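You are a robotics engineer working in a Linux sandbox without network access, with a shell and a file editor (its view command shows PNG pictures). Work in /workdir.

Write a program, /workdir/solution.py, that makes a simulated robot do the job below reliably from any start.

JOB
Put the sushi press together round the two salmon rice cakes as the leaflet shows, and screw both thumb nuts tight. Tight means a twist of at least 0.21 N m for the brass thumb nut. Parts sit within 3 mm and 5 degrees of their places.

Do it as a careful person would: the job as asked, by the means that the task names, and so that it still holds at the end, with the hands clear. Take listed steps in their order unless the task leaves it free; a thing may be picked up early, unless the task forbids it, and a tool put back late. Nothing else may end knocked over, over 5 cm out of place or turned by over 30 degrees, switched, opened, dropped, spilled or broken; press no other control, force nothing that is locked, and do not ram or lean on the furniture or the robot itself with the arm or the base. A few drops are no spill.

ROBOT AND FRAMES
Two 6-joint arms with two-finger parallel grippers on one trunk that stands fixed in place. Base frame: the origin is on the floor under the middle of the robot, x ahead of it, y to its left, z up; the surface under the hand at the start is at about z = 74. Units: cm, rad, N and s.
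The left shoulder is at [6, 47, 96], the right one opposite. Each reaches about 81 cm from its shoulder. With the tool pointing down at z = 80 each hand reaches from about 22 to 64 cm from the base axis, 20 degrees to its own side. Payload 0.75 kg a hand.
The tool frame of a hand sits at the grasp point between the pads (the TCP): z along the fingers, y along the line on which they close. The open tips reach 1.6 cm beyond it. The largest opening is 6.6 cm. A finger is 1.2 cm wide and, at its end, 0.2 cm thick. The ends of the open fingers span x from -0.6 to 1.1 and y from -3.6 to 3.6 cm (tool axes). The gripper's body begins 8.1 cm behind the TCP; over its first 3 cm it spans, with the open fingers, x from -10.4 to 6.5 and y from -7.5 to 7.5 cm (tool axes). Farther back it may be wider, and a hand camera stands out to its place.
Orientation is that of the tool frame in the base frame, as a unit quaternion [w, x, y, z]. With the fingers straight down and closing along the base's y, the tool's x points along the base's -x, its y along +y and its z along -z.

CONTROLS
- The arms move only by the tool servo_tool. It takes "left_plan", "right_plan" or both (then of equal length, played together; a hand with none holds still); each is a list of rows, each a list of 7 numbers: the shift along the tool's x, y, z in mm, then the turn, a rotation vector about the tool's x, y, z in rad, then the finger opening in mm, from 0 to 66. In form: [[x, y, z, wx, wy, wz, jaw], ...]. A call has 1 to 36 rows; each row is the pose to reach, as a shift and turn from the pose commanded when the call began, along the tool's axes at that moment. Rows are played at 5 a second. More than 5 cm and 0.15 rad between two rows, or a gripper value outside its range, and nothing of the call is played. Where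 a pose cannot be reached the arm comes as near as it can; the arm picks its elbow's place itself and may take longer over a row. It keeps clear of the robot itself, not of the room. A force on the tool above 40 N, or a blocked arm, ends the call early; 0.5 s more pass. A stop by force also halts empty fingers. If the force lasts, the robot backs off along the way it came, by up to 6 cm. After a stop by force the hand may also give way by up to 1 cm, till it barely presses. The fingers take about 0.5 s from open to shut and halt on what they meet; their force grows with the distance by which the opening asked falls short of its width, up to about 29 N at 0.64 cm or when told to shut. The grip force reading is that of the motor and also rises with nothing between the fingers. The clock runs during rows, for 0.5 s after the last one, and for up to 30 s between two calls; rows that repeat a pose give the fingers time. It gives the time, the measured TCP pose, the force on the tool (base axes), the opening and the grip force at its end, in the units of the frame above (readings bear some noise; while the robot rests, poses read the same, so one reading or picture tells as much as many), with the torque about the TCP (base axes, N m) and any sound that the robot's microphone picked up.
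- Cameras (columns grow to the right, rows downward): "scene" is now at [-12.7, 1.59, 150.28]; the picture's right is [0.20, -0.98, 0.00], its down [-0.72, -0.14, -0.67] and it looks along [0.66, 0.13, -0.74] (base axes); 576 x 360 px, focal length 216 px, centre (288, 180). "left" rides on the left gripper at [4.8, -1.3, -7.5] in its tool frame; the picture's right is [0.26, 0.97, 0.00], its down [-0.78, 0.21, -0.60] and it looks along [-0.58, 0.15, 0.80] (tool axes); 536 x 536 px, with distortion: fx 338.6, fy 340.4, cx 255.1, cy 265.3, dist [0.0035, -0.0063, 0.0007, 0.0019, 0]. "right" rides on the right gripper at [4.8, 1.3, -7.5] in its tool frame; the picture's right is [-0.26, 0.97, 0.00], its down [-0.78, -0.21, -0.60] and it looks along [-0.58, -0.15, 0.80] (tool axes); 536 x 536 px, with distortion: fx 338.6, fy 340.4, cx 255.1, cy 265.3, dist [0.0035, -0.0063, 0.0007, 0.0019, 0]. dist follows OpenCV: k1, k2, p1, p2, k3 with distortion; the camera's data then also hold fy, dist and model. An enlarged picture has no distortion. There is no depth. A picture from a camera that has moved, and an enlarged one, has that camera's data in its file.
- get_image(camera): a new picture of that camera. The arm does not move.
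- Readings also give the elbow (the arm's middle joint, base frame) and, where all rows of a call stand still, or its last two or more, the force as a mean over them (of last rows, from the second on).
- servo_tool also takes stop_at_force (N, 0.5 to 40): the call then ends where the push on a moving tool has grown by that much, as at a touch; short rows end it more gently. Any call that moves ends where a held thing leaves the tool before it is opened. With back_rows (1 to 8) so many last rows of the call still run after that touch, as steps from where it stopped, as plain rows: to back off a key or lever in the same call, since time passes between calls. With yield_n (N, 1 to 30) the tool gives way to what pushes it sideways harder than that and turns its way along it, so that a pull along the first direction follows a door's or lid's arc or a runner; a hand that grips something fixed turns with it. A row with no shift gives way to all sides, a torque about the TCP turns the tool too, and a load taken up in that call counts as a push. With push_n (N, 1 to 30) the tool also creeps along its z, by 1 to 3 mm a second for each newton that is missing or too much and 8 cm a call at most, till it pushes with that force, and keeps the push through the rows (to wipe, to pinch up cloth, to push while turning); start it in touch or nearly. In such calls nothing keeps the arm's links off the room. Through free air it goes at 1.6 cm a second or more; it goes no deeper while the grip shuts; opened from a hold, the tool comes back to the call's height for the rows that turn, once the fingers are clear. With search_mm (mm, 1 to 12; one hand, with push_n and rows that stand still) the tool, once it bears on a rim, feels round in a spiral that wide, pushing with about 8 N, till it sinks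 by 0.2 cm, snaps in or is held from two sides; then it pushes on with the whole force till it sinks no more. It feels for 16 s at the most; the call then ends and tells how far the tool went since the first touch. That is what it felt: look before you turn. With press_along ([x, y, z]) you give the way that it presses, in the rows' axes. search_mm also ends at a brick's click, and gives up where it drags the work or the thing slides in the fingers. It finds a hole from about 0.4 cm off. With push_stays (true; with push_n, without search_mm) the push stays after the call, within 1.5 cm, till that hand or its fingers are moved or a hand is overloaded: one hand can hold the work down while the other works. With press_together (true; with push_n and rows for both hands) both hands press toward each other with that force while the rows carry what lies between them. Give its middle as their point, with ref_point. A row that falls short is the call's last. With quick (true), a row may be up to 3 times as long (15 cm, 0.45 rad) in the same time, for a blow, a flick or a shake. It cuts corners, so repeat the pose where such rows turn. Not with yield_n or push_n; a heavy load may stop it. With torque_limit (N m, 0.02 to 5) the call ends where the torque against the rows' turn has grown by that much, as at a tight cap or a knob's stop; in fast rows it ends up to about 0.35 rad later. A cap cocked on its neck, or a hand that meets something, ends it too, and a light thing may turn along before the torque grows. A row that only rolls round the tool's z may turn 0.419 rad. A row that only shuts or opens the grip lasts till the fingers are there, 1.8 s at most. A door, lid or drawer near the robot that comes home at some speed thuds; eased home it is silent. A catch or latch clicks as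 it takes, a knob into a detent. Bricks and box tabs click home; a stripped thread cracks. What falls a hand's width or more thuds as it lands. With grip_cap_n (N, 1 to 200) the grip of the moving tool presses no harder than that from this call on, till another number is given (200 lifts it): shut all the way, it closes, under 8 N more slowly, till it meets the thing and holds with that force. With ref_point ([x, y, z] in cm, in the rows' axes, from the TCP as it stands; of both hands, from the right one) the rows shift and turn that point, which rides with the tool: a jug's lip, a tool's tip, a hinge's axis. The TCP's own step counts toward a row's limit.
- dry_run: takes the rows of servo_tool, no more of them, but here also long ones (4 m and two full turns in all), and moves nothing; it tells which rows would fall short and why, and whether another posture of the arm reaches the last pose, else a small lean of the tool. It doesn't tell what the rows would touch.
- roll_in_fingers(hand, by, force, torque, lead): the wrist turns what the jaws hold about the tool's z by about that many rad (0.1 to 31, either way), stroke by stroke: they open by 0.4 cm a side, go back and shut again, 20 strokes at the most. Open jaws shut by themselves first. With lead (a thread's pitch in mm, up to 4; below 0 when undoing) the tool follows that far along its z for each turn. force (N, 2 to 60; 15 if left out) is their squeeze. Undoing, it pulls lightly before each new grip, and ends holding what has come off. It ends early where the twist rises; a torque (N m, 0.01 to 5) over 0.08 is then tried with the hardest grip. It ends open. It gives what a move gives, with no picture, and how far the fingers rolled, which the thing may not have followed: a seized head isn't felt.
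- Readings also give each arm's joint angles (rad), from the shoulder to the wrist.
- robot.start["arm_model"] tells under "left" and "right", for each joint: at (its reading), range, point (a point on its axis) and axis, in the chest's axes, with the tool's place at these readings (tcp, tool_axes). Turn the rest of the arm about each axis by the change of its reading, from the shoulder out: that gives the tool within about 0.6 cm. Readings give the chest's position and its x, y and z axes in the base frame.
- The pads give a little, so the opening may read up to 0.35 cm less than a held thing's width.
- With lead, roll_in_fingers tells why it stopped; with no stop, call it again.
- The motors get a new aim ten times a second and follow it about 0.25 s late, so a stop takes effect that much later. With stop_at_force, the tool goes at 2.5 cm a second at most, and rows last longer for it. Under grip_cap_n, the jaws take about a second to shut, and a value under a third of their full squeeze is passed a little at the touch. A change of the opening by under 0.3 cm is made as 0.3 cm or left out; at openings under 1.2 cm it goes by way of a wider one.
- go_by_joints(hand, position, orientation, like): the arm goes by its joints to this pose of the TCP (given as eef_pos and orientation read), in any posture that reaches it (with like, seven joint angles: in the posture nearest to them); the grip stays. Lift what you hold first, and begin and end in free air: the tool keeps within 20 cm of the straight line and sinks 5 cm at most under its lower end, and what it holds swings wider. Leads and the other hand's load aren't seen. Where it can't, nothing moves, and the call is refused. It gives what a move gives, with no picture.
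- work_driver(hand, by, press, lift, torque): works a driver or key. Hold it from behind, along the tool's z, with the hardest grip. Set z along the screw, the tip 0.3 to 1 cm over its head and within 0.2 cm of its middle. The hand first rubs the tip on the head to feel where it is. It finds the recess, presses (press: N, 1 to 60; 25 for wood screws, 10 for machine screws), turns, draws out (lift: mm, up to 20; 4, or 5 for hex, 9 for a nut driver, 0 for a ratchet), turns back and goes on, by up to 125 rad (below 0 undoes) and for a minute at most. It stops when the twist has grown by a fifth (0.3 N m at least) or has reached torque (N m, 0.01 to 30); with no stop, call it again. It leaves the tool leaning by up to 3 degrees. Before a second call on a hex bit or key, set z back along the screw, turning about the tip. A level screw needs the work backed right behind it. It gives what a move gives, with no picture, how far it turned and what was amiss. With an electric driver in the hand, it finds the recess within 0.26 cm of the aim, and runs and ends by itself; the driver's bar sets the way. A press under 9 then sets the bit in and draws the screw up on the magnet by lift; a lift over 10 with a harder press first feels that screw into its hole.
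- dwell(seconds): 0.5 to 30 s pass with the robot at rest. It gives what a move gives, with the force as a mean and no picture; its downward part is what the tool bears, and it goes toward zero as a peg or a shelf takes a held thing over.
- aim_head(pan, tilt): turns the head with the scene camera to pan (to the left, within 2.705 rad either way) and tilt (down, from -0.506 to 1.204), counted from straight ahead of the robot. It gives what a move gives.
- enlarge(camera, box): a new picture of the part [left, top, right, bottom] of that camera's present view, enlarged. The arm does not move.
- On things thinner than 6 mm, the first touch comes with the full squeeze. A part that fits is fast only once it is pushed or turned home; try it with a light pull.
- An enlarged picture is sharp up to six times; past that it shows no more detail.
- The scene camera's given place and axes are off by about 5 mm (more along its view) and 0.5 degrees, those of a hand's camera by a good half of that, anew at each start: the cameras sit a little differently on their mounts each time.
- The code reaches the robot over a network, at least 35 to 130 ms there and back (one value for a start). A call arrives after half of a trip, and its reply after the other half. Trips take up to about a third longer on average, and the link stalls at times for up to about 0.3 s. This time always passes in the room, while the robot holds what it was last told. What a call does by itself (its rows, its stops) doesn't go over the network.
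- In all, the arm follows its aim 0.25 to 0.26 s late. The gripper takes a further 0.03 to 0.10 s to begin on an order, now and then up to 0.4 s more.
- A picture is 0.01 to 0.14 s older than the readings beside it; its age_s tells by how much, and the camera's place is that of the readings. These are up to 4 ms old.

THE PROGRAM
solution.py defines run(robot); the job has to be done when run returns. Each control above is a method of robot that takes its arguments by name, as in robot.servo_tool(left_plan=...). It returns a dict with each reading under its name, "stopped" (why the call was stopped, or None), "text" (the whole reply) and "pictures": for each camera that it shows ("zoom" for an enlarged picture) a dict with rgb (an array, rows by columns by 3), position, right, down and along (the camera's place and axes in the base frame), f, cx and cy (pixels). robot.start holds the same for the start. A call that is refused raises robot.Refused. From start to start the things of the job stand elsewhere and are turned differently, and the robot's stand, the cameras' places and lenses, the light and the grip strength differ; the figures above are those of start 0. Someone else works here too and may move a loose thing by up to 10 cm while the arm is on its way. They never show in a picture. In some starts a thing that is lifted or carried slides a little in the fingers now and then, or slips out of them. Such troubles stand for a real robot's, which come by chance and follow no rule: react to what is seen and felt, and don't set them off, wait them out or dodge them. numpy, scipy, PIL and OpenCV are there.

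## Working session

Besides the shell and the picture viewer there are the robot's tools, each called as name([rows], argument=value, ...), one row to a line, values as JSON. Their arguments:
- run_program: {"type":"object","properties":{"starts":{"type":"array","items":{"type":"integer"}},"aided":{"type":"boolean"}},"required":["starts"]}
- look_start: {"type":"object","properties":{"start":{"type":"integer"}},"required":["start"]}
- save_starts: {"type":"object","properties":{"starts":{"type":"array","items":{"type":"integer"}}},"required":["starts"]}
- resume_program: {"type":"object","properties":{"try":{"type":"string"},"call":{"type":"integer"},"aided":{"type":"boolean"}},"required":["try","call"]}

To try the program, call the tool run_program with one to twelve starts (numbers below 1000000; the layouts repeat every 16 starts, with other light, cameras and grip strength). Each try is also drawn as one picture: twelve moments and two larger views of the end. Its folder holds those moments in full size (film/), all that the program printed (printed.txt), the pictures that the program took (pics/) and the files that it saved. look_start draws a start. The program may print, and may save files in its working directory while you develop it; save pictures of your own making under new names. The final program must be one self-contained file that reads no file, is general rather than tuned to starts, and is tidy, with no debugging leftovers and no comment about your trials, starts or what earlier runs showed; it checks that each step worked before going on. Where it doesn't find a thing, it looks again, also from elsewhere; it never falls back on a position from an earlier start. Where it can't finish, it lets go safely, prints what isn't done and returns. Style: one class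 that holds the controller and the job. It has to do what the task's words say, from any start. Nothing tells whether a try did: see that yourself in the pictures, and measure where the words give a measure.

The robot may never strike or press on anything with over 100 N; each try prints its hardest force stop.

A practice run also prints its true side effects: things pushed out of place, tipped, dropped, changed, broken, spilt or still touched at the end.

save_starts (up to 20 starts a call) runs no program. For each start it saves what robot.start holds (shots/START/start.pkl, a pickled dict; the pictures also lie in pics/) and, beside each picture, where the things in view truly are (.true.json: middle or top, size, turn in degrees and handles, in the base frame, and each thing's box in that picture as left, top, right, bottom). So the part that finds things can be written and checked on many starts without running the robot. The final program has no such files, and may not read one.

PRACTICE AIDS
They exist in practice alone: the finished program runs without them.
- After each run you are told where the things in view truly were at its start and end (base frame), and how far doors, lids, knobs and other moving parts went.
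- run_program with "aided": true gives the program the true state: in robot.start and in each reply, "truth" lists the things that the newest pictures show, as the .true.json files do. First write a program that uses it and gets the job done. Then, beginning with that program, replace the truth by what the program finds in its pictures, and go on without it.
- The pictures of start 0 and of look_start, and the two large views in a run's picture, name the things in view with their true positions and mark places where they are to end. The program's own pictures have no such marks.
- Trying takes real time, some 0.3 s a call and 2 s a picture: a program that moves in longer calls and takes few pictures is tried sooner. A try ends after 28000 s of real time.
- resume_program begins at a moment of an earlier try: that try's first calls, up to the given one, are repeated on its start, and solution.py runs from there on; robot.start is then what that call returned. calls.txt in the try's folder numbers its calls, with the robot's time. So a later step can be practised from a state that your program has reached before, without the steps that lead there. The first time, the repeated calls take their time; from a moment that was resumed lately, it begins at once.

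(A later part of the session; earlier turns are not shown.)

```bash
cd /workdir/dev; cat p5_plan.py
```

```text
from p4_arm import *  # DEV
# ---------------------------------------------------------------- planning

PAD = np.array([0.37, 0, 1.25])
LOOK_BACK = 9.0


def new_seat(name, x, y, z, yaw, top, drop=0.0):
    """Where a part belongs on the base, the level at which it first meets something, and how far it is left to drop."""
    return Record(name=name, local=pose((x, y, z), turn(Z * yaw)), entry=top - z, drop=drop, costs=None)


BOARD_TOP = GROOVE_FLOOR + LONG_HEIGHT
SEATS = ([new_seat("long board", 0, y, GROOVE_FLOOR, 0, BASE_TOP) for y in (GROOVE_Y, -GROOVE_Y)]
         + [new_seat("cake", x, 0, BASE_TOP, 0, BOARD_TOP) for x in (-LEAF_X, LEAF_X)]
         + [new_seat("short board", x, 0, BASE_TOP, np.pi / 2, BOARD_TOP, 0.6) for x in (0, SLOT_X, -SLOT_X)]
         + [new_seat("block", x, 0, BASE_TOP + CAKE_HEIGHT, 0, BOARD_TOP, 0.3) for x in (-LEAF_X, LEAF_X)]
         + [new_seat("bar", 0, 0, POST_SHOULDER, 0, STUD_TOP)]
         + [new_seat("nut", x, 0, POST_SHOULDER + BAR_HEIGHT, 0, STUD_TOP) for x in (POST_X, -POST_X)])
# How far a seated part may shift along and turn about its own axes.
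PLAY = {"long board": (0.08, 0.04, 0.04, 0.05, 0.004, 0.004), "cake": (0.12, 0.12, 0.05, 0.01, 0.01, 0.03),
        "short board": (0.05, 0.08, 0.1, 0.02, 0.02, 0.015), "block": (0.08, 0.08, 0.1, 0.02, 0.02, 0.02),
        "bar": (0.05, 0.05, 0.05, 0.01, 0.005, 0.005), "nut": (0.04, 0.04, 0.1, 0.01, 0.01, 0.001)}


def tool_pose(point, heading, tilt=0.0, pad=PAD):
    """The tool with its pads at the point, closing across the heading and leaning back from it by tilt."""
    R = turn(Z * heading) @ turn(-Y * tilt) @ np.diag([-1.0, 1, -1])
    return pose(point - R @ pad, R)


def new_grips(width, spots, headings, tilts, tilt_cost=1.0, pad=PAD):
    """Ways to hold a thing, in its own frame. A spot is (along the heading, height, cost)."""
    return [Record(T=tool_pose(np.array([along * np.cos(heading), along * np.sin(heading), height]), heading, tilt, pad),
                   width=width, cost=cost + tilt_cost * (tilt / 0.45) ** 2)
            for along, height, cost in spots for heading in headings for tilt in tilts]


def headings(count):
    return np.arange(count) * 2 * np.pi / count


TILTS = np.arange(-0.3, 0.8, 0.1)
GRIPS = {
    "long board": new_grips(BOARD_THICKNESS, [(0, 1.85, 0), (-2.2, 3.1, 0.6), (2.2, 3.1, 0.8)], headings(2), TILTS),
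    "short board": new_grips(BOARD_THICKNESS, [(0, 3.2, 0), (-1.4, 3.2, 0.6), (-2.8, 3.2, 2)], headings(2), TILTS),
    "cake": new_grips(CAKE_SIDE, [(0, 1.7, 0), (0.5, 1.9, 0.5)], headings(4), TILTS),
    "block": new_grips(2 * KNOB_RADIUS, [(0, 2.3, 0)], headings(12), TILTS[3:]),
    "bar": new_grips(BAR_WIDTH, [(0, 0.8, 0), (-1.5, 0.8, 1)], headings(2), TILTS),
    "nut": new_grips(2 * NUT_RADIUS, [(0, 0.9, 0)], headings(24), np.arange(0, 0.95, 0.1), 0.5),
}
TURNING_GRIPS = new_grips(2 * NUT_RADIUS, [(0, 0.65, 0)], headings(24), [0.0], pad=PAD * [0.7, 1, 1])
POST_GRIPS = new_grips(2 * POST_RADIUS, [(0, 5.5, 0)], headings(24), np.arange(0.4, 0.85, 0.1), 0.3)


def grips_for(seat):
    return TURNING_GRIPS if seat.name == "nut" else GRIPS[seat.name]


def grip_strains(arm, grips, poses, headroom):
    """For each pose of a thing (rows) and each grip on it (columns), the cost to the arm."""
    return strain(arm, np.asarray(poses)[:, None] @ np.array([grip.T for grip in grips]), headroom)


def grip_costs(grips):
    return np.array([grip.cost for grip in grips])


def open_width(grip):
    return min(grip.width + 1.8, FULL_OPENING)


def gripper_bulk(opening):
    return bulk(gripper_things(np.eye(4), opening))


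def tightness(gap, wanted):
    """A cost for passing closer than wanted; infinite for touching."""
    return np.inf if gap < 0.1 else 4 * max(0, 1 - gap / wanted) ** 2


def best_way(arms, thing, goals, extra, grips, others, headroom, drop=0.0):
    """The cheapest arm, grip and goal for moving a thing, or None. extra is a cost for each goal."""
    costs = np.array([grip_strains(arm, grips, [thing.T], 3.0) + grip_strains(arm, grips, goals, headroom)
                      + grip_costs(grips) + np.reshape(extra, (-1, 1)) for arm in arms])
    fixed, best, taking = bulk(others), None, {}
    opened, eased = gripper_bulk(open_width(grips[0])), gripper_bulk(grips[0].width + 0.5)
    for index in np.argsort(costs, axis=None)[:400]:
        a, g, k = np.unravel_index(index, costs.shape)
        cost = costs[a, g, k]
        if cost >= (best.cost if best else np.inf):
            break
        if k not in taking:
            T = thing.T @ grips[k].T
            taking[k] = tightness(min(gap_between(opened, T @ pose(-Z * back), fixed, 1.0, False) for back in (0, 2, 4)), 1.0)
            taking[k] += tightness(carry(T, opened.points)[:, 2].min() - TABLE_Z, 0.3)
        cost += taking[k]
        if cost < (best.cost if best else np.inf):
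            cost += tightness(gap_between(eased, shifted(goals[g] @ grips[k].T, Z * drop), fixed, 0.7, False), 0.7)
        if cost < (best.cost if best else np.inf):
            best = Record(cost=cost, arm=arms[a], grip=grips[k], goal=goals[g], thing=thing)
    return best


def free_spots(name, others, room, yaws):
    """Upright poses on the table that leave room round a thing."""
    fixed, body = bulk(others), bulk([new_thing(name, np.eye(4))])
    spots = [flat_pose(x, y, yaw) for x in np.arange(28, 60, 4.0) for y in np.arange(-48, 57, 4.0) for yaw in yaws]
    return [T for T in spots if np.all(carry(T, body.points)[:, :2] > (TABLE_FRONT + 3, -46))
            and gap_between(body, T, fixed, room, False) >= room]


def seat_costs(seat):
    """The cost of each grip (columns) in each of a seat's like poses (rows), with the earlier parts in place."""
    if seat.costs is None:
        earlier = SEATS[:[other is seat for other in SEATS].index(True)]
        fixed = bulk([new_thing("base", np.eye(4))] + [new_thing(other.name, other.local) for other in earlier])
        grips = grips_for(seat)
        eased = gripper_bulk(grips[0].width + 0.5)
        seat.costs = np.array([[grip.cost + tightness(gap_between(eased, shifted(T @ grip.T, Z * seat.drop), fixed, 0.7, False), 0.7)
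                                for grip in grips] for T in like_poses(MODELS[seat.name], seat.local)])
    return seat.costs


def onward_costs(arms, seat, station, spots):
    """For each spot, the least cost of taking a part from there to its seat, with the base at the station."""
    grips, goals = grips_for(seat), like_poses(MODELS[seat.name], station @ seat.local)
    return np.min([(grip_strains(arm, grips, spots, 3.0)
                    + (grip_strains(arm, grips, goals, seat.entry + 2.5) + seat_costs(seat)).min(axis=0)).min(axis=1)
                   for arm in arms], axis=0)


def station_costs(arms, stations, seats, parts):
    """How hard it is to fill the seats with the base at each of these poses. The next seat counts most."""
    total = 0
    for seat in seats:
        usable = np.flatnonzero(np.isfinite(seat_costs(seat)[0]))
        grips, side = [grips_for(seat)[k] for k in usable], sum(part.T[1, 3] for part in parts if part.name == seat.name)
        handover = {"cake": 30, "bar": 0, "nut": 0}.get(seat.name, 5)
        costs = [(grip_strains(arm, grips, stations @ seat.local, seat.entry + 2.5) + seat_costs(seat)[0, usable]).min(axis=1)
                 + handover * (side * arm.side < 0) for arm in arms]
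        total = total + np.minimum(np.min(costs, axis=0), 100 if seat is seats[0] else 18)
    return total


def plate_gaps(path, thing):
    """How near the base's plate is to a thing at each pose of a path."""
    local = (carry(thing.T, thing.model.skin) - path[:, None, :3, 3]) @ path[:, :3, :3]
    return np.max(np.abs(local[..., :2]) - MODELS["base"].high[:2], axis=2).min(axis=1)


def slide_to(start, station, others):
    """The cheapest way to slide the base to the station: its path, and the parts that have to be moved first."""
    whole, slides = difference(station, start), []
    for across, swing in ((0.5, 0.5), (0, 0), (1, 1), (1, 0), (0, 1)):
        path = np.array([start] + line_of_poses([start, nudged(start, whole * [0.5, across, 0, 0, 0, swing]), station], 1.0, 0.05))
        gaps = [plate_gaps(path, thing) for thing in others]
        blockers = [thing for thing, gap in zip(others, gaps) if gap[-1] < 1.8 or gap.min() < min(1.2, gap[0] - 0.3)]
        cost = sum(np.inf if thing.name in ("cake", "platter", "leaflet") else 6 for thing in blockers)
        slides.append(Record(path=list(path), blockers=blockers, cost=cost))
    return min(slides, key=lambda slide: slide.cost)


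def best_slide(arms, base, seats, others):
    """The slide to a station where the hands reach the seats so much better that it is worth it, or None."""
    square = yaw_of(base.T) - wrap(yaw_of(base.T) + np.pi / 2, np.pi)
    stations = np.array([flat_pose(x, y, square + lean) for x in np.arange(32, 50, 2.0) for y in np.arange(-8, 15, 1.0)
                         for lean in np.arange(-0.6, 0.7, 0.2)])
    costs = station_costs(arms, stations, seats, others) + 0.1 * np.linalg.norm(stations[:, :2, 3] - base.T[:2, 3], axis=1)
    least, best = station_costs(arms, base.T[None], seats, others)[0] - 12, None
    immovable = [thing for thing in others if thing.name in ("platter", "leaflet")]
    for i in np.argsort(costs):
        if costs[i] >= least:
            break
        if (carry(stations[i], base.model.skin)[:, 0].min() > TABLE_FRONT + 2.5
                and all(plate_gaps(stations[i][None], thing)[0] > 1.8 for thing in immovable)):
            slide = slide_to(base.T, stations[i], others)
            if costs[i] + slide.cost < least:
                least, best = costs[i] + slide.cost, slide
    return best


def route(arm, start, end, mover, fixed, margin=2.2):
    """Waypoints for the tool: up, across by the joints at the lowest height that is clear, and down."""
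    lowest, best = max(start[2, 3], end[2, 3]), (-np.inf, None)
    for level in np.arange(lowest, max(lowest + 1, 106), 2.0):
        up, down = (within_reach(arm, shifted(T, Z * (level - T[2, 3]))) for T in (start, end))
        postures = [posture_for(arm, T) for T in (up, down)]
        if any(q is None for q in postures):
            continue
        count = 2 + int(max(length(difference(up, down)[:3]) / 5, np.abs(postures[1] - postures[0]).max() / 0.19))
        across = [forward(arm, q)[0] for q in np.linspace(*postures, count)]
        gap = min(gap_between(mover, T, fixed, margin) for T in line_of_poses(across, 2.0))
        best = max(best, (gap, across), key=lambda entry: entry[0])
        if gap >= margin:
            break
    return [*best[1], end] if best[0] > 0.3 else []


def watching_poses(arm, target):
    """Tool poses from which the arm's camera sees the target above its fingers."""
    sight = unit([-0.22, 0, 0.975])
    for azimuth, tilt in product(np.radians([45, 60, 75, 90, 105, 120]), (0.5, 0.7, 0.9)):
        yield tool_pose(target, arm.side * -azimuth, tilt, arm.mount[:3, 3] + 33 * sight)


def information(view, part, things):
    """How much the part's edges in a view would tell about its pose."""
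    edges = visible_edges(view, [part], things, 1.0)
    gain = pixel_gain(edges, [part], freedom([part], middle_of(part), None), edges.normal)[edges.outline]
    return gain.T @ gain
```

```bash
cd /workdir/dev; sed -n 1,260p p6_job.py
```

```text
from p5_plan import *  # DEV
# ---------------------------------------------------------------- the job

SURVEY_AREAS = [(22, 84, -45, 58), (22, 80, 8, 58), (24, 72, -18, 28), (22, 80, -42, -2)]
CAKE_GRIP, FULL_GRIP = 2.5, 200
THREAD_PITCH, NUT_TORQUE = 1.25, 0.3
# How far a held part may have shifted along and turned about the tool's axes since it was last seen.
STEADY, SHAKEN = (0.08, 0.04, 0.08, 0.01, 0.02, 0.01), (0.12, 0.05, 0.15, 0.015, 0.04, 0.015)
CARRIED = (0.3, 0.1, 0.3, 0.04, 0.1, 0.05)


class SushiPressJob:
    def __init__(self, robot):
        self.robot = robot
        self.arms = [new_arm(robot.start, hand) for hand in HANDS]
        self.head = Record(T=None, white=None)
        self.things = []
        self.take_readings(robot.start)

    # ------------------------------------------------------------ moving

    def call(self, control, **arguments):
        reply = getattr(self.robot, control)(**arguments)
        if "left_eef_pos" in reply:
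            self.take_readings(reply)
        return reply

    def take_readings(self, reply):
        for arm in self.arms:
            before = forward(arm, arm.q)[0]
            T = pose_in(reply, arm.name)
            arm.q = joints_for(arm, T, np.array(reply[arm.name + "_joint angles"])[JOINTS])[0]
            arm.width = reply[arm.name + "_width"]
            arm.wrench = np.r_[reply[arm.name + "_ft_force"], reply[arm.name + "_ft_torque"]]
            step = difference(T, before)
            travel = np.sqrt(length(step[:3]) + 15 * length(step[3:]))
            add_doubt(arm, 0.03 * travel, 0.001 * travel)
            if arm.load is not None:
                arm.load.T = tool_of(arm) @ arm.hold

    @staticmethod
    def recover_command(arm):
        """Works out the commanded pose from the motors' torque, after a call that left it unknown."""
        J = forward(arm, arm.q)[1] * np.array([0.01] * 3 + [1] * 3)[:, None]
        middle = friction_band(arm, arm.q)[0]
        arm.command = forward(arm, arm.q - 0.8 * middle - J.T @ arm.wrench / JOINT_STIFFNESS * [1, 1, 1, 0, 0, 0])[0]

    @staticmethod
    def commands_for(arm, path, wound):
        """Poses to command so that the tool, which trails by its joints' friction, follows the path."""
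        q = arm.q
        lag = q - joints_for(arm, arm.command, q)[0]
        commands = []
        for T in path:
            middle, half = friction_band(arm, q)
            if not wound:
                lag = np.clip(lag, middle - half - 0.002, middle + half + 0.002)
            aim, miss = readings_for(arm, T, q)
            if miss > 1.5:
                raise RuntimeError(f"the {arm.name} hand cannot reach")
            edge = middle - np.sign(aim - q) * half
            wanted = np.where(aim > q, np.minimum(lag, edge), np.maximum(lag, edge))
            lag, q = lag + np.clip(np.abs(aim - q) / 0.002, 0, 1) * (wanted - lag), aim
            commands.append(forward(arm, q - lag)[0])
        return commands

    def send(self, arms, commands, **options):
        """Plays lists of commanded poses, one list an arm and all of one length."""
        rows, previous = [], [arm.command for arm in arms]
        for poses in zip(*commands):
            steps = [difference(T, before) for T, before in zip(poses, previous)]
            count = 1 + int(max(max(length(step[:3]) / 4.5, length(step[3:]) / 0.14) for step in steps))
            rows += [[nudged(T, step * (i + 1) / count) for T, step in zip(previous, steps)] for i in range(count)]
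            previous = poses
        for first in range(0, len(rows), 36):
            plans = {}
            for i, arm in enumerate(arms):
                relative = [inverse(arm.command) @ row[i] for row in rows[first:first + 36]]
                plans[arm.name + "_plan"] = [[*map(float, 10 * T[:3, 3]), *map(float, rotvec_of(T)), 10.0 * arm.jaw]
                                             for T in relative]
            reply = self.call("servo_tool", **plans, **options)
            for arm, T in zip(arms, rows[first:first + 36][-1]):
                arm.command = T
            if reply["stopped"]:
                for arm in arms:
                    self.recover_command(arm)
                raise RuntimeError(reply["stopped"])

    def follow(self, arms, paths, wound=False):
        count = max(map(len, paths))
        self.send(arms, [self.commands_for(arm, path + path[-1:] * (count - len(path)), wound) for arm, path in zip(arms, paths)])

    def move(self, arm, *waypoints, step=2.0):
        self.follow([arm], [line_of_poses([tool_of(arm), *waypoints], step) + [waypoints[-1]]])

    def settle(self, arm, T, tolerance=0.06, slack=0.0):
        """Corrects the tool until it reads within tolerance of T. Its height may be off by slack more."""
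        for _ in range(7):
            now = tool_of(arm)
            aim = shifted(T, Z * np.clip(now[2, 3] - T[2, 3], -slack, slack))
            off = difference(aim, now)
            if max(length(off[:3]), 8 * length(off[3:])) < tolerance:
                return True
            self.follow([arm], [line_of_poses([now, aim], 1.0)], wound=True)
        return False

    def set_jaw(self, arm, opening, **options):
        arm.jaw = min(opening, FULL_OPENING)
        self.send([arm], [[arm.command] * 4], **options)

    def other(self, arm):
        return without(self.arms, arm)[0]

    def moving_bulk(self, arm):
        load = [] if arm.load is None else [new_thing(arm.load.name, arm.hold)]
        return bulk(gripper_things(np.eye(4), arm.width if load else max(arm.width, arm.jaw)) + load)

    def travel(self, arm, T, margin=2.2):
        fixed = bulk(without(self.things, arm.load) + arm_things(self.other(arm)))
        waypoints = route(arm, tool_of(arm), T, self.moving_bulk(arm), fixed, margin)
        if not waypoints:
            raise RuntimeError(f"the {arm.name} hand has no clear way")
        self.move(arm, *waypoints, step=3.0 if arm.load is None else 2.0)

    def park(self, arm):
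        home = tool_pose(np.array([26, 52 * arm.side, 101]), 0)
        if length(difference(home, tool_of(arm))[:3]) > 5:
            self.travel(arm, home)
            self.set_jaw(arm, FULL_OPENING)

    def lower(self, arm, T, firmness=0.55, step=0.3):
        """Goes down to T in small corrected steps, and gives the height that is left where something stops it.

        The arm is a spring of about 5 N a cm: it gives up when its command has run ahead by firmness (cm).
        """
        pressed = 0.0
        while pressed < firmness:
            left = tool_of(arm)[2, 3] - T[2, 3]
            if left < 0.06:
                break
            self.follow([arm], [[shifted(T, Z * max(0, left - step))]], wound=True)
            progress = left - tool_of(arm)[2, 3] + T[2, 3]
            pressed = max(0.0, pressed + np.clip(left, 0.2, step) - progress)
        return tool_of(arm)[2, 3] - T[2, 3]

    # ------------------------------------------------------------ looking

    def lens(self, name, camera):
        """A view that only serves to tell where things would show."""
        return new_view(self.robot.start["pictures"][name], camera)

    def picture(self, owner, camera, things, target=None):
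        """A view from the head or an arm; with target points, enlarged round them."""
        name = getattr(owner, "name", "scene")
        if target is None:
            picture = self.call("get_image", camera=name)["pictures"][name]
        else:
            lens = self.lens(name, camera)
            pixels = project(lens, target)[0]
            half = np.maximum(np.ptp(pixels, axis=0) / 2, lens.size / 12)
            middle = np.clip((pixels.min(axis=0) + pixels.max(axis=0)) / 2, lens.size / 12, lens.size * 11 / 12)
            box = np.r_[np.maximum(middle - half, 0), np.minimum(middle + half, lens.size)]
            picture = self.call("enlarge", camera=name, box=[int(value) for value in box])["pictures"]["zoom"]
        view = new_view(picture, camera)
        owner.white = table_white(view, things, owner.white)
        view.odds = colour_odds(view.rgb, owner.white)
        return view

    def calibrate_mount(self, arm):
        """Finds where the hand's camera truly sits, from the fingertips in its picture."""
        arm.white = None
        T = tool_of(arm)
        camera, fingers = Record(T=T @ arm.mount), arm_things(arm)[:2]
        view = self.picture(arm, camera, fingers)
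        free = freedom([camera], camera.T[:3, 3], covariance_of([0.2, 0.2, 0.45, 0.005, 0.005, 0.005], camera.T[:3, :3]))
        align_coarsely([view], fingers, fingers, free)
        fit([view], fingers, fingers, [free], (12, 8, 5, 4))
        if min(finger.support for finger in fingers) > 0.6:
            arm.mount = inverse(T) @ camera.T

    @property
    def base(self):
        return next(thing for thing in self.things if thing.name == "base")

    def riders(self):
        return [thing for thing in self.things if thing.seat is not None]

    def loose(self):
        return [thing for thing in self.things if thing.seat is None and thing.name != "base"]

    def table_freedoms(self, subjects, shift, swing):
        groups = [[thing] + (self.riders() if thing.name == "base" else []) for thing in subjects if thing.seat is None]
        return [freedom(group, middle_of(group[0]), on_table(shift, swing)) for group in groups]

    def rider_freedoms(self, subjects):
        """Lets each seated part use the play that it has in its seat."""
        freedoms = []
        for thing in subjects:
            if thing.seat is not None:
                home = self.home_of(thing, thing.seat)
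                freedoms.append(freedom([thing], home[:3, 3], covariance_of(PLAY[thing.name], home[:3, :3])))
                freedoms[-1].total = difference(thing.T, home)
        return freedoms

    def home_of(self, thing, seat):
        return nearest_like(thing.model, self.base.T @ seat.local, thing.T)

    def survey(self):
        for arm in self.arms:
            self.park(arm)
        self.scan()

    def scan(self):
        """Finds all things with the head camera."""
        views = [self.picture(self.head, self.head, self.things, np.array(list(product(area[:2], area[2:], (TABLE_Z, 82)))))
                 for area in SURVEY_AREAS]
        first = not self.things
        if not first:
            fit(views, self.things, self.things, self.table_freedoms(self.things, 0.5, 0.05))
            self.things = [thing for thing in self.things if thing.support > 0.6 or thing.seat is not None]
        for name, count in WANTED.items():
            missing = count - sum(thing.name == name for thing in self.things)
            levels = [TABLE_Z + 0.8] if name == "cake" else [TABLE_Z]
            self.things += find(name, [resting_pose(MODELS[name], np.eye(3), level) for level in levels], views, self.things, missing)
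        if first:
            head = freedom([self.head], self.head.T[:3, 3], covariance_of([0.6] * 3 + [0.009] * 3))
            fit(views, self.things, self.things, [head] + self.table_freedoms(self.things, 1.0, 0.1), (5, 3, 3))

    def look(self, arm, part=None, spread=None, helpers=False):
        """Fits the arm's error and the things near to what its camera sees; with helpers, the other cameras too.

        part may be off by spread: along the tool's axes if it is held, else along the world's.
        """
        if arm.load is not None and arm.load.name == "cake":
            arm.load.model = cake_model(np.where(np.abs(arm.hold[1, :2]) > 0.7, arm.width, CAKE_SIDE))
        arms = [arm, self.other(arm)] if helpers else [arm]
        hands = {a.name: arm_things(a) for a in self.arms}
        everything = self.things + hands["left"] + hands["right"]
        target = None if part is None else middle_of(part) + (part.model.reach + 3) * np.r_[np.eye(3), -np.eye(3)]
        views, hand_freedoms = [], []
        for a in arms:
            camera = Record(T=tool_of(a) @ a.mount)
            views.append(self.picture(a, camera, everything, None if a is arm else target))
            hand_freedoms.append(hand_freedom(a, [camera] + hands[a.name] + [a.load] * (a.load is not None)))
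        subjects = [thing for thing in self.things if length(middle_of(thing) - tool_of(arm)[:3, 3]) < 35]
        standing = without(subjects, part)
        for view, free in zip(views, hand_freedoms):
            if np.trace(free.covariance[:3, :3]) > 0.15 ** 2:
                align_coarsely([view], standing, everything, free)
        if helpers:
            views.append(self.picture(self.head, self.head, everything, target))
        freedoms = hand_freedoms + self.table_freedoms(standing, 0.15, 0.015)
        if part is not None:
            held = part is arm.load
            fit(views, standing, everything, freedoms, (9, 5))
            freedoms.append(track(views, part, everything, carry(tool_of(arm), PAD) if held else middle_of(part),
                                  covariance_of(spread, tool_of(arm)[:3, :3] if held else np.eye(3))))
        fit(views, subjects, everything, freedoms + self.rider_freedoms(standing))
        for a, free in zip(arms, hand_freedoms):
            learn_from(a, free)
```

```bash
cd /workdir/dev; sed -n 260,500p p6_job.py; cat devjob.py x_nut.py res.sh nt.sh
```

```text
            learn_from(a, free)
        if arm.load is not None:
            arm.hold = inverse(tool_of(arm)) @ arm.load.T

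    def watch_from_aside(self, arm, part):
        """Brings the arm to where its camera sees most of the part."""
        worker = arm_things(self.other(arm))
        things, mover, places = self.things + worker, gripper_bulk(FULL_OPENING), []
        fixed = bulk(things)
        known = information(self.lens("scene", self.head), part, things) + np.diag([10, 10, 10, 200, 200, 200])
        for T in watching_poses(arm, middle_of(part) - Z):
            if gap_between(mover, T, fixed, 4) >= 4 and np.isfinite(strain(arm, T)):
                doubt = np.diag(np.linalg.inv(known + information(self.lens(arm.name, Record(T=T @ arm.mount)), part, things)))
                places.append((np.log(doubt @ np.repeat([1, part.model.reach ** 2 / 4], 3)) + 0.2 * strain(arm, T), T))
        for _, T in sorted(places, key=lambda place: place[0]):
            if route(arm, tool_of(arm), T, mover, fixed, 3.5):
                return self.travel(arm, T, 3.5)
        raise RuntimeError("no place to watch from")

    # ------------------------------------------------------------ handling

    def approach(self, arm, thing, grip):
        """Brings the open fingers before the thing, looking at it twice on the way."""
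        self.travel(arm, within_reach(arm, thing.T @ grip @ pose((1.5, 0, -LOOK_BACK))))
        for back in (4.0, None):
            self.look(arm)
            if thing.support < 0.55 or thing.seen < 10:
                raise RuntimeError(f"the {thing.name} is not where it was")
            if back:
                self.move(arm, thing.T @ grip @ pose(-Z * back))

    def take(self, arm, thing, grip):
        self.approach(arm, thing, grip.T)
        T = thing.T @ grip.T
        self.set_jaw(arm, open_width(grip))
        self.move(arm, T @ pose(-Z * 2), T @ pose(-Z * 0.5), step=1.0)
        self.settle(arm, T @ pose(-Z * 0.5), 0.2, 0.3)
        if self.lower(arm, T) > 0.35:
            raise RuntimeError(f"the fingers met something above the {thing.name}")
        self.settle(arm, T, 0.17, 0.1)
        hold = inverse(tool_of(arm)) @ thing.T
        self.set_jaw(arm, 0, grip_cap_n=CAKE_GRIP if thing.name == "cake" else FULL_GRIP)
        self.set_jaw(arm, 0)
        if not -0.3 < grip.width - arm.width < (1.1 if thing.name == "cake" else 0.5):
            raise RuntimeError(f"the grip on the {thing.name} failed")
        arm.load, arm.hold = thing, pose(hold[:3, 3] * [1, 0, 1], hold[:3, :3])
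        self.move(arm, shifted(tool_of(arm), Z * 1.5), step=1.0)

    def aim_for(self, arm, goal, height=0.0):
        """The tool's pose that has the held part this high above the goal."""
        return shifted(nearest_like(arm.load.model, goal, arm.load.T) @ inverse(arm.hold), Z * height)

    def let_go(self, arm):
        """Opens the fingers as far as there is room, and draws them up in corrected steps."""
        part, arm.load = arm.load, None
        part.model, T, fixed = MODELS[part.name], tool_of(arm), bulk(without(self.things, part))
        width = CAKE_SIDE if part.name == "cake" else arm.width + 0.1
        self.set_jaw(arm, next((width + room for room in (1.8, 1.5, 1.2, 0.9)
                                if gap_between(gripper_bulk(width + room), T, fixed, 0.3, False) > 0.15), width + 0.7))
        for height in (0.4, 1.0, 2.0, 4.0):
            self.move(arm, within_reach(arm, shifted(T, Z * height)), step=1.0)

    def put_down(self, way):
        """Moves a thing to a free spot on the table."""
        arm, thing = way.arm, way.thing
        self.take(arm, thing, way.grip)
        self.travel(arm, shifted(way.goal @ inverse(arm.hold), Z * 2.5))
        self.look(arm, thing, [0.3, 0.1, 0.3, 0.03, 0.08, 0.03])
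        self.lower(arm, self.aim_for(arm, way.goal, -0.6))
        self.let_go(arm)
        thing.T = flat_pose(*thing.T[:2, 3], yaw_of(thing.T))

    def goal_of(self, seat):
        """Where a part has to go in. That follows the long boards' slots where these guide it."""
        shift = swing = 0.0
        if seat.name in ("short board", "block"):
            places = [carry(inverse(self.base.T), thing.T[:3, 3]) for thing in self.riders() if thing.name == "long board"]
            shift = np.mean([x for x, _, _ in places])
            swing = np.mean([-(x - shift) / y for x, y, _ in places]) * (1.0 if seat.name == "short board" else 0.5)
        return self.base.T @ shifted(seat.local @ flat_pose(0, 0, swing, 0), X * shift)

    def watch_load(self, arm, spread=STEADY):
        self.look(arm, arm.load, spread, helpers=True)

    def line_up(self, arm, seat, height):
        """Brings the held part over its seat by what the cameras see."""
        for _ in range(4):
            self.settle(arm, self.aim_for(arm, self.goal_of(seat), height), 0.08, 0.25)
            self.watch_load(arm)
            if arm.load.support < 0.5:
                raise RuntimeError(f"the {seat.name} is not in the fingers as it was")
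            off = difference(self.aim_for(arm, self.goal_of(seat), height), tool_of(arm))
            if length(off[:2]) < 0.15 and abs(off[2]) < 0.4 and length(off[3:]) < 0.015:
                return

    def sinks_to(self, arm, seat, height, dither):
        """Lowers the held part, and tells whether it got there without catching or pushing a board aside."""
        left = self.lower(arm, shifted(self.aim_for(arm, self.goal_of(seat), height), dither))
        self.watch_load(arm, SHAKEN)
        off = mismatch(arm.load.model, arm.load.T, shifted(self.goal_of(seat), Z * height))
        leaning = [max(np.hypot(*thing.T[:2, 2]), 0.6 - thing.support) for thing in self.riders() if thing.name == "long board"]
        self.note("sink", height, "left", left, "off", off, np.array(leaning))  # DEV
        return left < 0.25 and off < 0.4 and max(leaning, default=0) < 0.05

    def insert(self, arm, seat):
        """Lowers the held part into its seat. Where it catches, it is lifted and tried again."""
        stages = [seat.entry - 0.45, seat.drop] if seat.entry > 2 else [seat.drop]
        for attempt in range(10):
            self.line_up(arm, seat, seat.entry + 0.7)
            dither = turn(Z * 2.4 * attempt) @ X * 0.03 * max(0, attempt - 2)
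            if all(self.sinks_to(arm, seat, height, dither) for height in stages):
                return
            self.move(arm, self.aim_for(arm, self.goal_of(seat), seat.entry + 1.0), step=0.7)
        raise RuntimeError(f"the {seat.name} does not go in")

    def fit_part(self, way, seat):
        arm, part = way.arm, way.thing
        self.take(arm, part, way.grip)
        self.travel(arm, shifted(way.goal @ inverse(arm.hold), Z * (seat.entry + 2.5)))
        self.watch_from_aside(self.other(arm), part)
        self.watch_load(arm, CARRIED)
        if seat.name == "nut":
            return self.screw_down(arm, seat)
        self.insert(arm, seat)
        self.let_go(arm)
        self.set_jaw(arm, FULL_OPENING)
        part.T = self.home_of(part, seat)
        self.look(arm, part, [0.15, 0.15, 0.25, 0.03, 0.03, 0.03], helpers=True)
        self.note("seated", difference(part.T, self.home_of(part, seat)) * [1, 1, 1, 57, 57, 57], part.support)  # DEV
        if part.support < 0.5 or mismatch(part.model, part.T, self.home_of(part, seat)) > 0.33:
            raise RuntimeError(f"the {seat.name} did not go home")
        part.seat = seat

    def screw_down(self, arm, seat):
        raise KeyboardInterrupt

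    # ------------------------------------------------------------ steps

    def open_seats(self):
        return without(SEATS, *(thing.seat for thing in self.riders()))

    def way_to_table(self, thing, station, keep_clear=()):
        """The best way to a free spot from which the thing can then go to its seat, or None."""
        others, seat = without(self.things, thing), next(seat for seat in self.open_seats() if seat.name == thing.name)
        spots = free_spots(thing.name, others + list(keep_clear), 4.0, np.arange(0, thing.model.symmetry or 0.1, np.pi / 4))
        onward = onward_costs(self.arms, seat, station, spots)
        onward += 0.03 * np.array([length(T[:3, 3] - thing.T[:3, 3]) for T in spots])
        ends = [(T, onward[i]) for i in np.argsort(onward)[:200] for T in like_poses(thing.model, spots[i])]
        return best_way(self.arms, thing, *zip(*ends), GRIPS[thing.name], others, 3.0)

    def slide_base(self, path):
        """Slides the base along the path, each hand holding one post."""
        base = self.base
        holds = []
        for arm in self.arms:
            post = max((pose(X * x) for x in (POST_X, -POST_X)), key=lambda T: arm.side * (base.T @ T)[1, 3])
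            costs = grip_strains(arm, POST_GRIPS, [T @ post for T in path], 1.0).max(axis=0) + grip_costs(POST_GRIPS)
            fixed, opened = bulk(self.things), gripper_bulk(4.0)
            for k in np.argsort(costs)[:30]:
                costs[k] += tightness(gap_between(opened, base.T @ post @ POST_GRIPS[k].T, fixed, 1.0), 1.0) - 100
            holds.append(post @ POST_GRIPS[int(np.argmin(costs))].T)
            self.approach(arm, base, holds[-1])
            self.set_jaw(arm, 4.0)
        for arm, hold in zip(self.arms, holds):
            self.move(arm, base.T @ hold, step=1.0)
            self.settle(arm, base.T @ hold, 0.15, 0.3)
            self.set_jaw(arm, 0, grip_cap_n=FULL_GRIP)
            if abs(arm.width - 2 * POST_RADIUS) > 0.5:
                raise RuntimeError("the grip on a post failed")
        self.follow(self.arms, [[T @ hold for T in path] for hold in holds])
        for _ in range(2):
            self.follow(self.arms, [[path[-1] @ hold] for hold in holds], wound=True)
        base.T = path[-1]
        for arm in self.arms:
            self.set_jaw(arm, 4.0)
            self.move(arm, tool_of(arm) @ pose(-Z * 7), step=1.5)

    def fill(self, seat):
        goals, grips = like_poses(MODELS[seat.name], self.goal_of(seat)), grips_for(seat)
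        parts = [thing for thing in self.loose() if thing.name == seat.name]
        ways = [best_way(self.arms, part, goals, np.zeros(len(goals)), grips, without(self.things, part), seat.entry + 2.5,
                         seat.drop) for part in parts]
        way = min(filter(None, ways), key=lambda way: way.cost, default=None)
        self.note("way", seat.name, way and (way.arm.name, way.cost, way.grip.cost))  # DEV
        if way is not None and way.cost < 12:
            return self.fit_part(way, seat)
        relays = [self.way_to_table(part, self.base.T) for part in parts]
        relay = min(filter(None, relays), key=lambda way: way.cost, default=None)
        self.note("relay", relay and (relay.arm.name, relay.cost, relay.goal[:3, 3]))  # DEV
        if way is not None and (relay is None or way.cost < relay.cost + 3):
            return self.fit_part(way, seat)
        if relay is None:
            raise RuntimeError(f"no way to fit the {seat.name}")
        self.put_down(relay)

    def prepare(self):
        for arm in self.arms:
            home = tool_pose(np.array([26, 52 * arm.side, 101]), 0)
            self.call("go_by_joints", hand=arm.name, position=home[:3, 3].tolist(),
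                      orientation=np.roll(Rotation.from_matrix(home[:3, :3]).as_quat(), 1).tolist())
            arm.command = home
        self.call("aim_head", pan=0.08, tilt=0.86)
        self.head.T = camera_pose(self.call("get_image", camera="scene")["pictures"]["scene"])
        for arm in self.arms:
            self.calibrate_mount(arm)

    def next_step(self):
        seats = self.open_seats()
        slide = best_slide(self.arms, self.base, seats, self.loose())
        if slide is None:
            self.fill(seats[0])
        elif slide.blockers:
            swept = [new_thing("base", T) for T in slide.path[::3] + slide.path[-1:]]
            self.put_down(self.way_to_table(slide.blockers[0], slide.path[-1], swept))
        else:
            self.slide_base(slide.path)

    def run(self):
        self.prepare()
        self.work()

    def work(self):
        while self.open_seats():
            self.survey()
            self.next_step()


def run(robot):
    SushiPressJob(robot).run()
"""development wrapper: logs calls, fits and notes; snapshots each look for offline replay"""
import sys,os,time,traceback,pickle,copy,io
sys.path.insert(0,'/workdir/dev')
import p6_job, p3_find, dbg
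from p6_job import *
np.set_printoptions(linewidth=200,precision=2,suppress=True)
IDS={id(m):('m',n) for n,m in MODELS.items()}|{id(x):('s',i) for i,x in enumerate(SEATS)}
class Pk(pickle.Pickler):
    def persistent_id(s,o): return IDS.get(id(o))
class Un(pickle.Unpickler):
    def persistent_load(s,p): return MODELS[p[1]] if p[0]=='m' else SEATS[p[1]]
def dumps(o):
    b=io.BytesIO(); Pk(b).dump(o); return b.getvalue()
def loads(b): return Un(io.BytesIO(b)).load()
def pack(p): return {**p,'rgb':cv2.imencode('.png',p['rgb'],[cv2.IMWRITE_PNG_COMPRESSION,1])[1]}
def unpack(p): return {**p,'rgb':cv2.imdecode(p['rgb'],1)}
OWN=('robot','f','n','t0','rt','steps','tc','truth','last_fit','pics','out','feed')
class Dev(SushiPressJob):
    verbose=True; out='ov'; feed=None
    def __init__(s,robot):
        s.f=open('notes.txt','w'); os.makedirs('ov',exist_ok=True); os.makedirs('snap',exist_ok=True); s.setup()
        pickle.dump({k:v for k,v in robot.start.items()},open('start.pkl','wb'))
        super().__init__(robot)
    def setup(s):
        s.n=0; s.t0=time.time(); s.rt=0; s.steps=[]; s.tc=0; s.truth=None; s.pics=[]
        def fit_(views,subjects,things,freedoms,*a):
            m=p3_find.fit(views,subjects,things,freedoms,*a); s.last_fit=(views,m,freedoms); return m
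        p6_job.fit=fit_
    def note(s,*a):
        print(f'[{s.n} t={s.rt:.0f} w={time.time()-s.t0:.0f}]',*[round(float(x),3) if isinstance(x,(float,np.floating)) else x for x in a],file=s.f,flush=True)
    def call(s,control,**k):
        if s.feed is not None:
            if control not in('get_image','enlarge'): raise KeyboardInterrupt('replay wants to move')
            return {'pictures':{n:unpack(p) for n,p in s.feed.pop(0).items()}}
        t=time.time()
        try: r=super().call(control,**k)
        except s.robot.Refused as e: s.n+=1; s.note('REFUSED',control,e); raise
        s.tc+=time.time()-t; s.n+=1; s.rt=r.get('time',s.rt)
        if control in('get_image','enlarge'): s.pics.append(r['pictures'])
        if r.get('truth'): s.truth=r['truth']
        if r.get('stopped') or control in('roll_in_fingers',) or 'sound' in r['text'] or 'heard' in r['text']: s.note('TEXT',control,[l for l in r['text'].split('\n') if not l.startswith(('left_','right_','chest','head','time'))])
        return r
    def follow(s,arms,paths,wound=False,**k):
        before=[tool_of(a) for a in arms]
        super().follow(arms,paths,wound,**k)
        for a,p,b in zip(arms,paths,before):
            s.steps.append((s.n,a.name,len(p),wound,difference(p[-1],b),difference(tool_of(a),p[-1]),a.q.copy(),a.q-joints_for(a,a.command,a.q)[0],a.wrench))
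            if s.verbose: s.note('   mv',a.name[0],len(p),'want',difference(p[-1],b)[:3],'err',difference(tool_of(a),p[-1])[:3],np.degrees(difference(tool_of(a),p[-1])[3:]).round(1),'F',a.wrench[:3].round(0))
    def overlay(s,tag):
        views,m,fr=s.last_fit
        ims=[dbg.overlay(v,None,m) for v in views]
        ims=[cv2.resize(i,None,fx=536/i.shape[0],fy=536/i.shape[0],interpolation=cv2.INTER_AREA) if i.shape[0]>536 else i for i in ims]
        cv2.imwrite(f'{s.out}/{s.n:04d}_{tag}.jpg',np.hstack([np.pad(i,((0,536-i.shape[0]),(0,0),(0,0))) for i in ims])[...,::-1])
    def state(s): return {k:v for k,v in vars(s).items() if k not in OWN}
    def snapped(s,name,a,k):
        b=dumps((s.state(),name,a,k)); s.pics=[]
        try: return getattr(SushiPressJob,name)(s,*a,**k)
        finally:
            if s.feed is None: pickle.dump((b,[{n:pack(p) for n,p in d.items()} for d in s.pics],s.truth,dumps(s.state())),open(f'snap/{s.n}.pkl','wb'))
    def look(s,arm,part=None,*a,**k):
        r=s.snapped('look',(arm,part,*a),k); s.overlay('look')
        fr=s.last_fit[2]; f=lambda x:(x.total[:3],np.degrees(x.total[3:]).round(1))
        s.note('look',arm.name[0],'hand',*f(fr[0]),*(('part',*f([x for x in fr if x.bodies[0] is part][-1]),round(part.support,2),int(part.seen)) if part is not None else ()),
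               *(('obs',*f(fr[1])) if k.get('helpers') else ()),' '.join(f'{t.name[:2]}{t.support:.1f}' for t in s.things if t.seen>10 and t.support<0.75))
        return r
    def scan(s,*a,**k):
        r=s.snapped('scan',a,k); s.overlay('scan')
        s.note('scan',len(s.things),' '.join(f'{t.name[:2]}{t.support:.2f}' for t in s.things if t.support<0.85),p3_find.DEBUG if s.things and len(p3_find.DEBUG)<8 else ''); p3_find.DEBUG.clear()
        return r
    def load_state(s,run,n):
        "the state after snapshot n of that run"
        vars(s).update(loads(pickle.load(open(f'/workdir/runs/{run}/snap/{n}.pkl','rb'))[3]))
        s.n=n
        for t in s.things: t.model=MODELS[t.name]
    def set_jaw(s,arm,o,**k):
        super().set_jaw(arm,o,**k)
        if o==0: s.note('grip',arm.name,arm.width)
for name in 'take put_down fit_part slide_base screw_down line_up lower'.split():
    def wrap_(name=name):
        orig=getattr(SushiPressJob,name)
        def f(s,*a,**k):
            s.note('>>',name,*[getattr(x,'name',x if isinstance(x,float) else '') for x in a]); return orig(s,*a,**k)
        setattr(Dev,name,f)
    wrap_()
def replay(run,n,quiet=False):
    b,pics,truth,after=pickle.load(open(f'/workdir/runs/{run}/snap/{n}.pkl','rb')); st,name,a,k=loads(b)
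    j=Dev.__new__(Dev); j.f=io.StringIO() if quiet else sys.stdout; j.setup(); vars(j).update(st); j.feed=pics; j.n=n; j.out='/tmp/ov'; os.makedirs(j.out,exist_ok=True)
    j.robot=Record(start=pickle.load(open(f'/workdir/runs/{run}/start.pkl','rb'))); j.truth=truth
    getattr(j,name)(*a,**k); return j
def run(robot,script=None):
    j=Dev(robot)
    try: (script or Dev.run)(j)
    except BaseException as e:
        j.note('EXC',traceback.format_exc()); print('EXC',repr(e))
    finally:
        j.note('end'); pickle.dump(j.steps,open('steps.pkl','wb'))
def resume(run_,n,then=lambda j:j.work()):
    def script(j): j.load_state(run_,n); then(j)
    def go(robot):
        robot.start=pickle.load(open(f'/workdir/runs/{run_}/start.pkl','rb')); run(robot,script)
    return go
if __name__=='__main__':
    import glob
    r=glob.glob(f'/workdir/runs/{int(sys.argv[1]):03d}_*')[0].split('/')[-1]
    for n in sys.argv[2:]: replay(r,int(n))
import sys; sys.path.insert(0,'/workdir/dev')
import devjob
from devjob import *
def tr(j,tag):
    r=j.robot.get_image(camera='right'); j.n+=1
    a=j.arms[0]
    j.note(tag,[(t['centre'],t['yaw'],t['tilt']) for t in r.get('truth',[]) if ('nut' in t['name'] and t['centre'][2]>80) or 'base' in t['name']],'tool',tool_of(a)[:3,3],'q6',a.q[5],'w',a.width,'W',a.wrench)
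def twist(j,arm,centre,by,lead=0.125,**k):
    T=tool_of(arm)
    path=[nudged(T,np.array([0,0,-lead*a/6.283,0,0,-a]),centre) for a in np.linspace(0,by,int(abs(by)/0.13)+2)[1:]]
    j.send([arm],[j.commands_for(arm,path,False)],**k)
    j.note('twist err',difference(tool_of(arm),path[-1]))
def go(j):
    arm=j.arms[0]; seat=j.open_seats()[0]; nut=arm.load
    tr(j,'start')
    j.line_up(arm,seat,seat.entry+0.7); tr(j,'above')
    left=j.lower(arm,j.aim_for(arm,j.goal_of(seat),seat.entry-0.7),0.3); tr(j,'down')
    arm.load=None; j.set_jaw(arm,4.2); tr(j,'open')
    nut.T=shifted(j.home_of(nut,seat),Z*0.9)
    twist(j,arm,nut.T[:3,3],-2.2,0)
    for rep in range(2):
        j.look(arm,nut,[.1,.1,.2,.02,.02,.02],helpers=True); j.note('nut',difference(nut.T,j.home_of(nut,seat)))
        T=tool_of(arm); T=tool_pose(nut.T[:3,3]+Z*0.65,yaw_of(T)+np.pi,0,PAD*[.7,1,1])
        j.settle(arm,T,0.08,0.05); tr(j,'settled')
        j.set_jaw(arm,0); tr(j,'shut')
        for i in range(3):
            twist(j,arm,nut.T[:3,3],1.4); tr(j,'fwd')
        j.set_jaw(arm,4.2); tr(j,'open')
        twist(j,arm,nut.T[:3,3],-4.2,0); tr(j,'back')
    j.look(arm,nut,[.1,.1,.2,.02,.02,.02],helpers=True); j.note('nut',difference(nut.T,j.home_of(nut,seat)))
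def run(robot): devjob.resume('018_start0',652,go)(robot)
#!/bin/bash
# res.sh RUN N : solution.py resumes from snapshot N of RUN;  res.sh : plain dev run
if [ -z "$1" ]; then printf "import sys; sys.path.insert(0,'/workdir/dev')\nfrom devjob import run\n" > /workdir/solution.py
else printf "import sys; sys.path.insert(0,'/workdir/dev')\nimport devjob\ndef run(robot): devjob.resume('$1',$2)(robot)\n" > /workdir/solution.py; fi
#!/bin/bash
# nt.sh RUNDIRPREFIX [pattern]: notes without moves
cat /workdir/runs/$1*/notes.txt | grep -v "${2:-   mv\|>> lower\|>> take\|>> line_up\|^  }" | sed 's/ t=[0-9]* w=[0-9]*//; s/np.float64//g; s/  */ /g; s/\([0-9]\.[0-9][0-9]\)[0-9][0-9]*/\1/g' | cut -c1-190
```

```bash
cd /workdir; cat runs/021*/notes.txt | cut -c1-330 | grep -v '   mv' | head -70; ls runs/021*/; tail -5 runs/021*/calls.txt | cut -c1-300
```

```text
[653 t=0 w=0] start [([32.1, 0.9, 80.3], -89.0, 0), ([31.9, 12.1, 89.6], 141.0, 0)] tool [32.01 13.62 90.8 ] q6 -0.114 w 2.7 W [ 3.3  -3.2  -2.    0.15  0.01 -0.04]
[653 t=0 w=0] >> line_up left nut 2.52
[657 t=834 w=3] look l hand [ 0.01 -0.02 -0.03] [-0.  0. -0.] part [-0.02  0.01 -0.21] [ 0.1  0.1 -0. ] 0.89 46 obs [-0.01 -0.01  0.08] [-0.1  0.1  0. ] 
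[658 t=834 w=3] above [([32.1, 0.9, 80.3], -89.0, 0), ([31.8, 12.2, 88.0], 141.0, 1)] tool [31.75 13.71 89.19] q6 -0.118 w 2.7 W [ 3.5  -4.7  -1.5   0.09  0.09  0.01]
[658 t=834 w=3] >> lower left  0.3
[663 t=838 w=6] down [([32.1, 0.9, 80.3], -89.0, 0), ([31.9, 12.2, 86.6], 141.0, 2)] tool [31.88 13.68 87.8 ] q6 -0.124 w 2.7 W [ 1.   -0.3   0.9   0.08  0.03 -0.04]
[665 t=840 w=7] open [([32.1, 0.9, 80.3], -89.0, 0), ([31.9, 12.1, 86.4], 140.0, 0)] tool [31.9  13.73 87.76] q6 -0.119 w 4.22 W [-0.1   1.1   0.6  -0.04  0.    0.02]
[666 t=844 w=8] twist err [-0.01  0.07 -0.15  0.    0.   -0.  ]
[669 t=844 w=10] look l hand [-0.04  0.13 -0.  ] [-0.4  0.1  0.1] part [ 0.02 -0.06  0.04] [0.3 0.1 0. ] 0.79 76 obs [ 0.02  0.01 -0.02] [-0.1 -0.1 -0.1] 
[669 t=844 w=10] nut [ 0.04 -0.08  0.94  0.    0.    0.  ]
[675 t=848 w=11] settled [([32.1, 0.9, 80.3], -89.0, 0), ([31.9, 12.1, 86.4], 140.0, 0)] tool [32.11 13.63 87.66] q6 2.076 w 4.22 W [-3.    4.   -0.1  -0.06 -0.11  0.02]
[676 t=850 w=12] grip left 2.7
[677 t=850 w=13] shut [([32.1, 0.9, 80.3], -89.0, 0), ([31.9, 12.1, 86.4], 135.0, 0)] tool [32.11 13.61 87.68] q6 2.08 w 2.7 W [-3.5   4.1  -0.3  -0.07 -0.07 -0.03]
[678 t=852 w=15] twist err [ 0.    0.09  0.02 -0.    0.    0.01]
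[679 t=852 w=16] fwd [([32.1, 0.9, 80.3], -89.0, 0), ([31.9, 12.1, 86.4], 55.0, 0)] tool [32.18 13.43 87.67] q6 0.686 w 2.7 W [-2.7   3.4   1.6  -0.01 -0.02  0.04]
[680 t=855 w=18] twist err [ 0.03  0.06  0.01  0.   -0.    0.01]
[681 t=855 w=18] fwd [([32.1, 0.9, 80.3], -89.0, 0), ([31.9, 12.1, 86.4], -24.0, 0)] tool [32.05 13.29 87.65] q6 -0.694 w 2.7 W [-0.6   2.    7.    0.06  0.26  0.05]
[682 t=858 w=20] twist err [ 0.03  0.1  -0.01  0.   -0.    0.01]
[683 t=858 w=21] fwd [([32.1, 0.9, 80.3], -89.0, 0), ([31.9, 12.1, 86.4], -104.0, 0)] tool [31.9  13.44 87.62] q6 -2.082 w 2.7 W [ 1.3  -0.9  -1.3  -0.18  0.01  0.03]
[685 t=860 w=22] open [([32.1, 0.9, 80.3], -89.0, 0), ([31.9, 12.1, 86.4], -104.0, 0)] tool [31.81 13.36 87.62] q6 -2.084 w 4.22 W [ 2.8  -3.1   0.    0.09  0.06  0.03]
[686 t=867 w=23] twist err [ 0.08  0.08 -0.19  0.01 -0.   -0.  ]
[687 t=867 w=24] back [([32.1, 0.9, 80.3], -89.0, 0), ([31.9, 12.1, 86.4], -104.0, 0)] tool [32.09 13.69 87.42] q6 2.095 w 4.22 W [ 2.6  -3.1  -1.6   0.1   0.09  0.  ]
[690 t=867 w=25] look l hand [ 0.02  0.01 -0.02] [-0.1  0.1 -0. ] part [ 0.06  0.01 -0.11] [0.2 0.  0. ] 0.76 82 obs [0.01 0.01 0.01] [-0.  0.  0.] 
[690 t=867 w=25] nut [ 0.07 -0.05  0.83  0.01  0.    0.  ]
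[691 t=867 w=26] settled [([32.1, 0.9, 80.3], -89.0, 0), ([31.9, 12.1, 86.4], -104.0, 0)] tool [32.12 13.71 87.4 ] q6 2.095 w 4.22 W [ 2.6  -3.1  -1.6   0.1   0.09  0.  ]
[692 t=869 w=27] grip left 2.89
[693 t=869 w=27] shut [([32.1, 0.9, 80.3], -89.0, 0), ([31.9, 12.1, 86.4], -104.0, 0)] tool [32.1  13.72 87.39] q6 2.098 w 2.89 W [ 2.   -3.7  -0.3  -0.11 -0.01  0.04]
[694 t=872 w=30] twist err [-0.12  0.03 -0.03 -0.    0.    0.01]
[695 t=872 w=30] fwd [([32.1, 1.0, 80.3], -89.0, 0), ([31.8, 12.2, 86.3], 177.0, 0)] tool [32.21 13.46 87.32] q6 0.703 w 2.89 W [-3.7   3.    1.2  -0.07 -0.02  0.05]
[696 t=875 w=32] twist err [-0.11 -0.11  0.   -0.   -0.   -0.  ]
[697 t=875 w=32] fwd [([32.1, 1.0, 80.3], -89.0, 0), ([31.8, 12.2, 86.3], 102.0, 0)] tool [31.98 13.17 87.3 ] q6 -0.678 w 2.81 W [-2.3   2.2   1.1  -0.1  -0.05 -0.02]
[698 t=878 w=34] twist err [-0.13 -0.03 -0.   -0.   -0.    0.  ]
[699 t=878 w=35] fwd [([32.1, 1.0, 80.3], -89.0, 0), ([31.9, 12.2, 86.3], 30.0, 0)] tool [31.63 13.42 87.27] q6 -2.065 w 2.7 W [ 2.5  -2.4   1.5  -0.11  0.    0.01]
[701 t=880 w=36] open [([32.1, 1.0, 80.3], -89.0, 0), ([31.9, 12.2, 86.3], 30.0, 0)] tool [31.63 13.42 87.27] q6 -2.068 w 4.22 W [-0.5  -0.4  -0.6   0.05  0.02 -0.03]
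[702 t=887 w=38] twist err [ 0.08  0.07 -0.2  -0.   -0.   -0.  ]
[703 t=887 w=38] back [([32.1, 1.0, 80.3], -89.0, 0), ([31.9, 12.2, 86.3], 30.0, 0)] tool [32.31 13.88 87.08] q6 2.101 w 4.22 W [ 3.   -4.   -1.8   0.02  0.02  0.01]
[706 t=887 w=40] look l hand [-0.03  0.04 -0.  ] [-0.   0.  -0.1] part [-0.07  0.02 -0.06] [ 0.1 -0.  -0. ] 0.75 83 obs [ 0.04  0.01 -0.  ] [-0.1  0.  -0. ] nu0.7
[706 t=887 w=40] nut [ 0.07 -0.06  0.76  0.01  0.    0.  ]
[706 t=887 w=40] end
calls.txt
film
film.png
notes.txt
ov
pics
printed.txt
snap
solution.py
start.pkl
steps.pkl
702 887.2 s servo_tool
703 887.3 s get_image
704 887.4 s get_image
705 887.5 s enlarge
706 887.6 s enlarge
```

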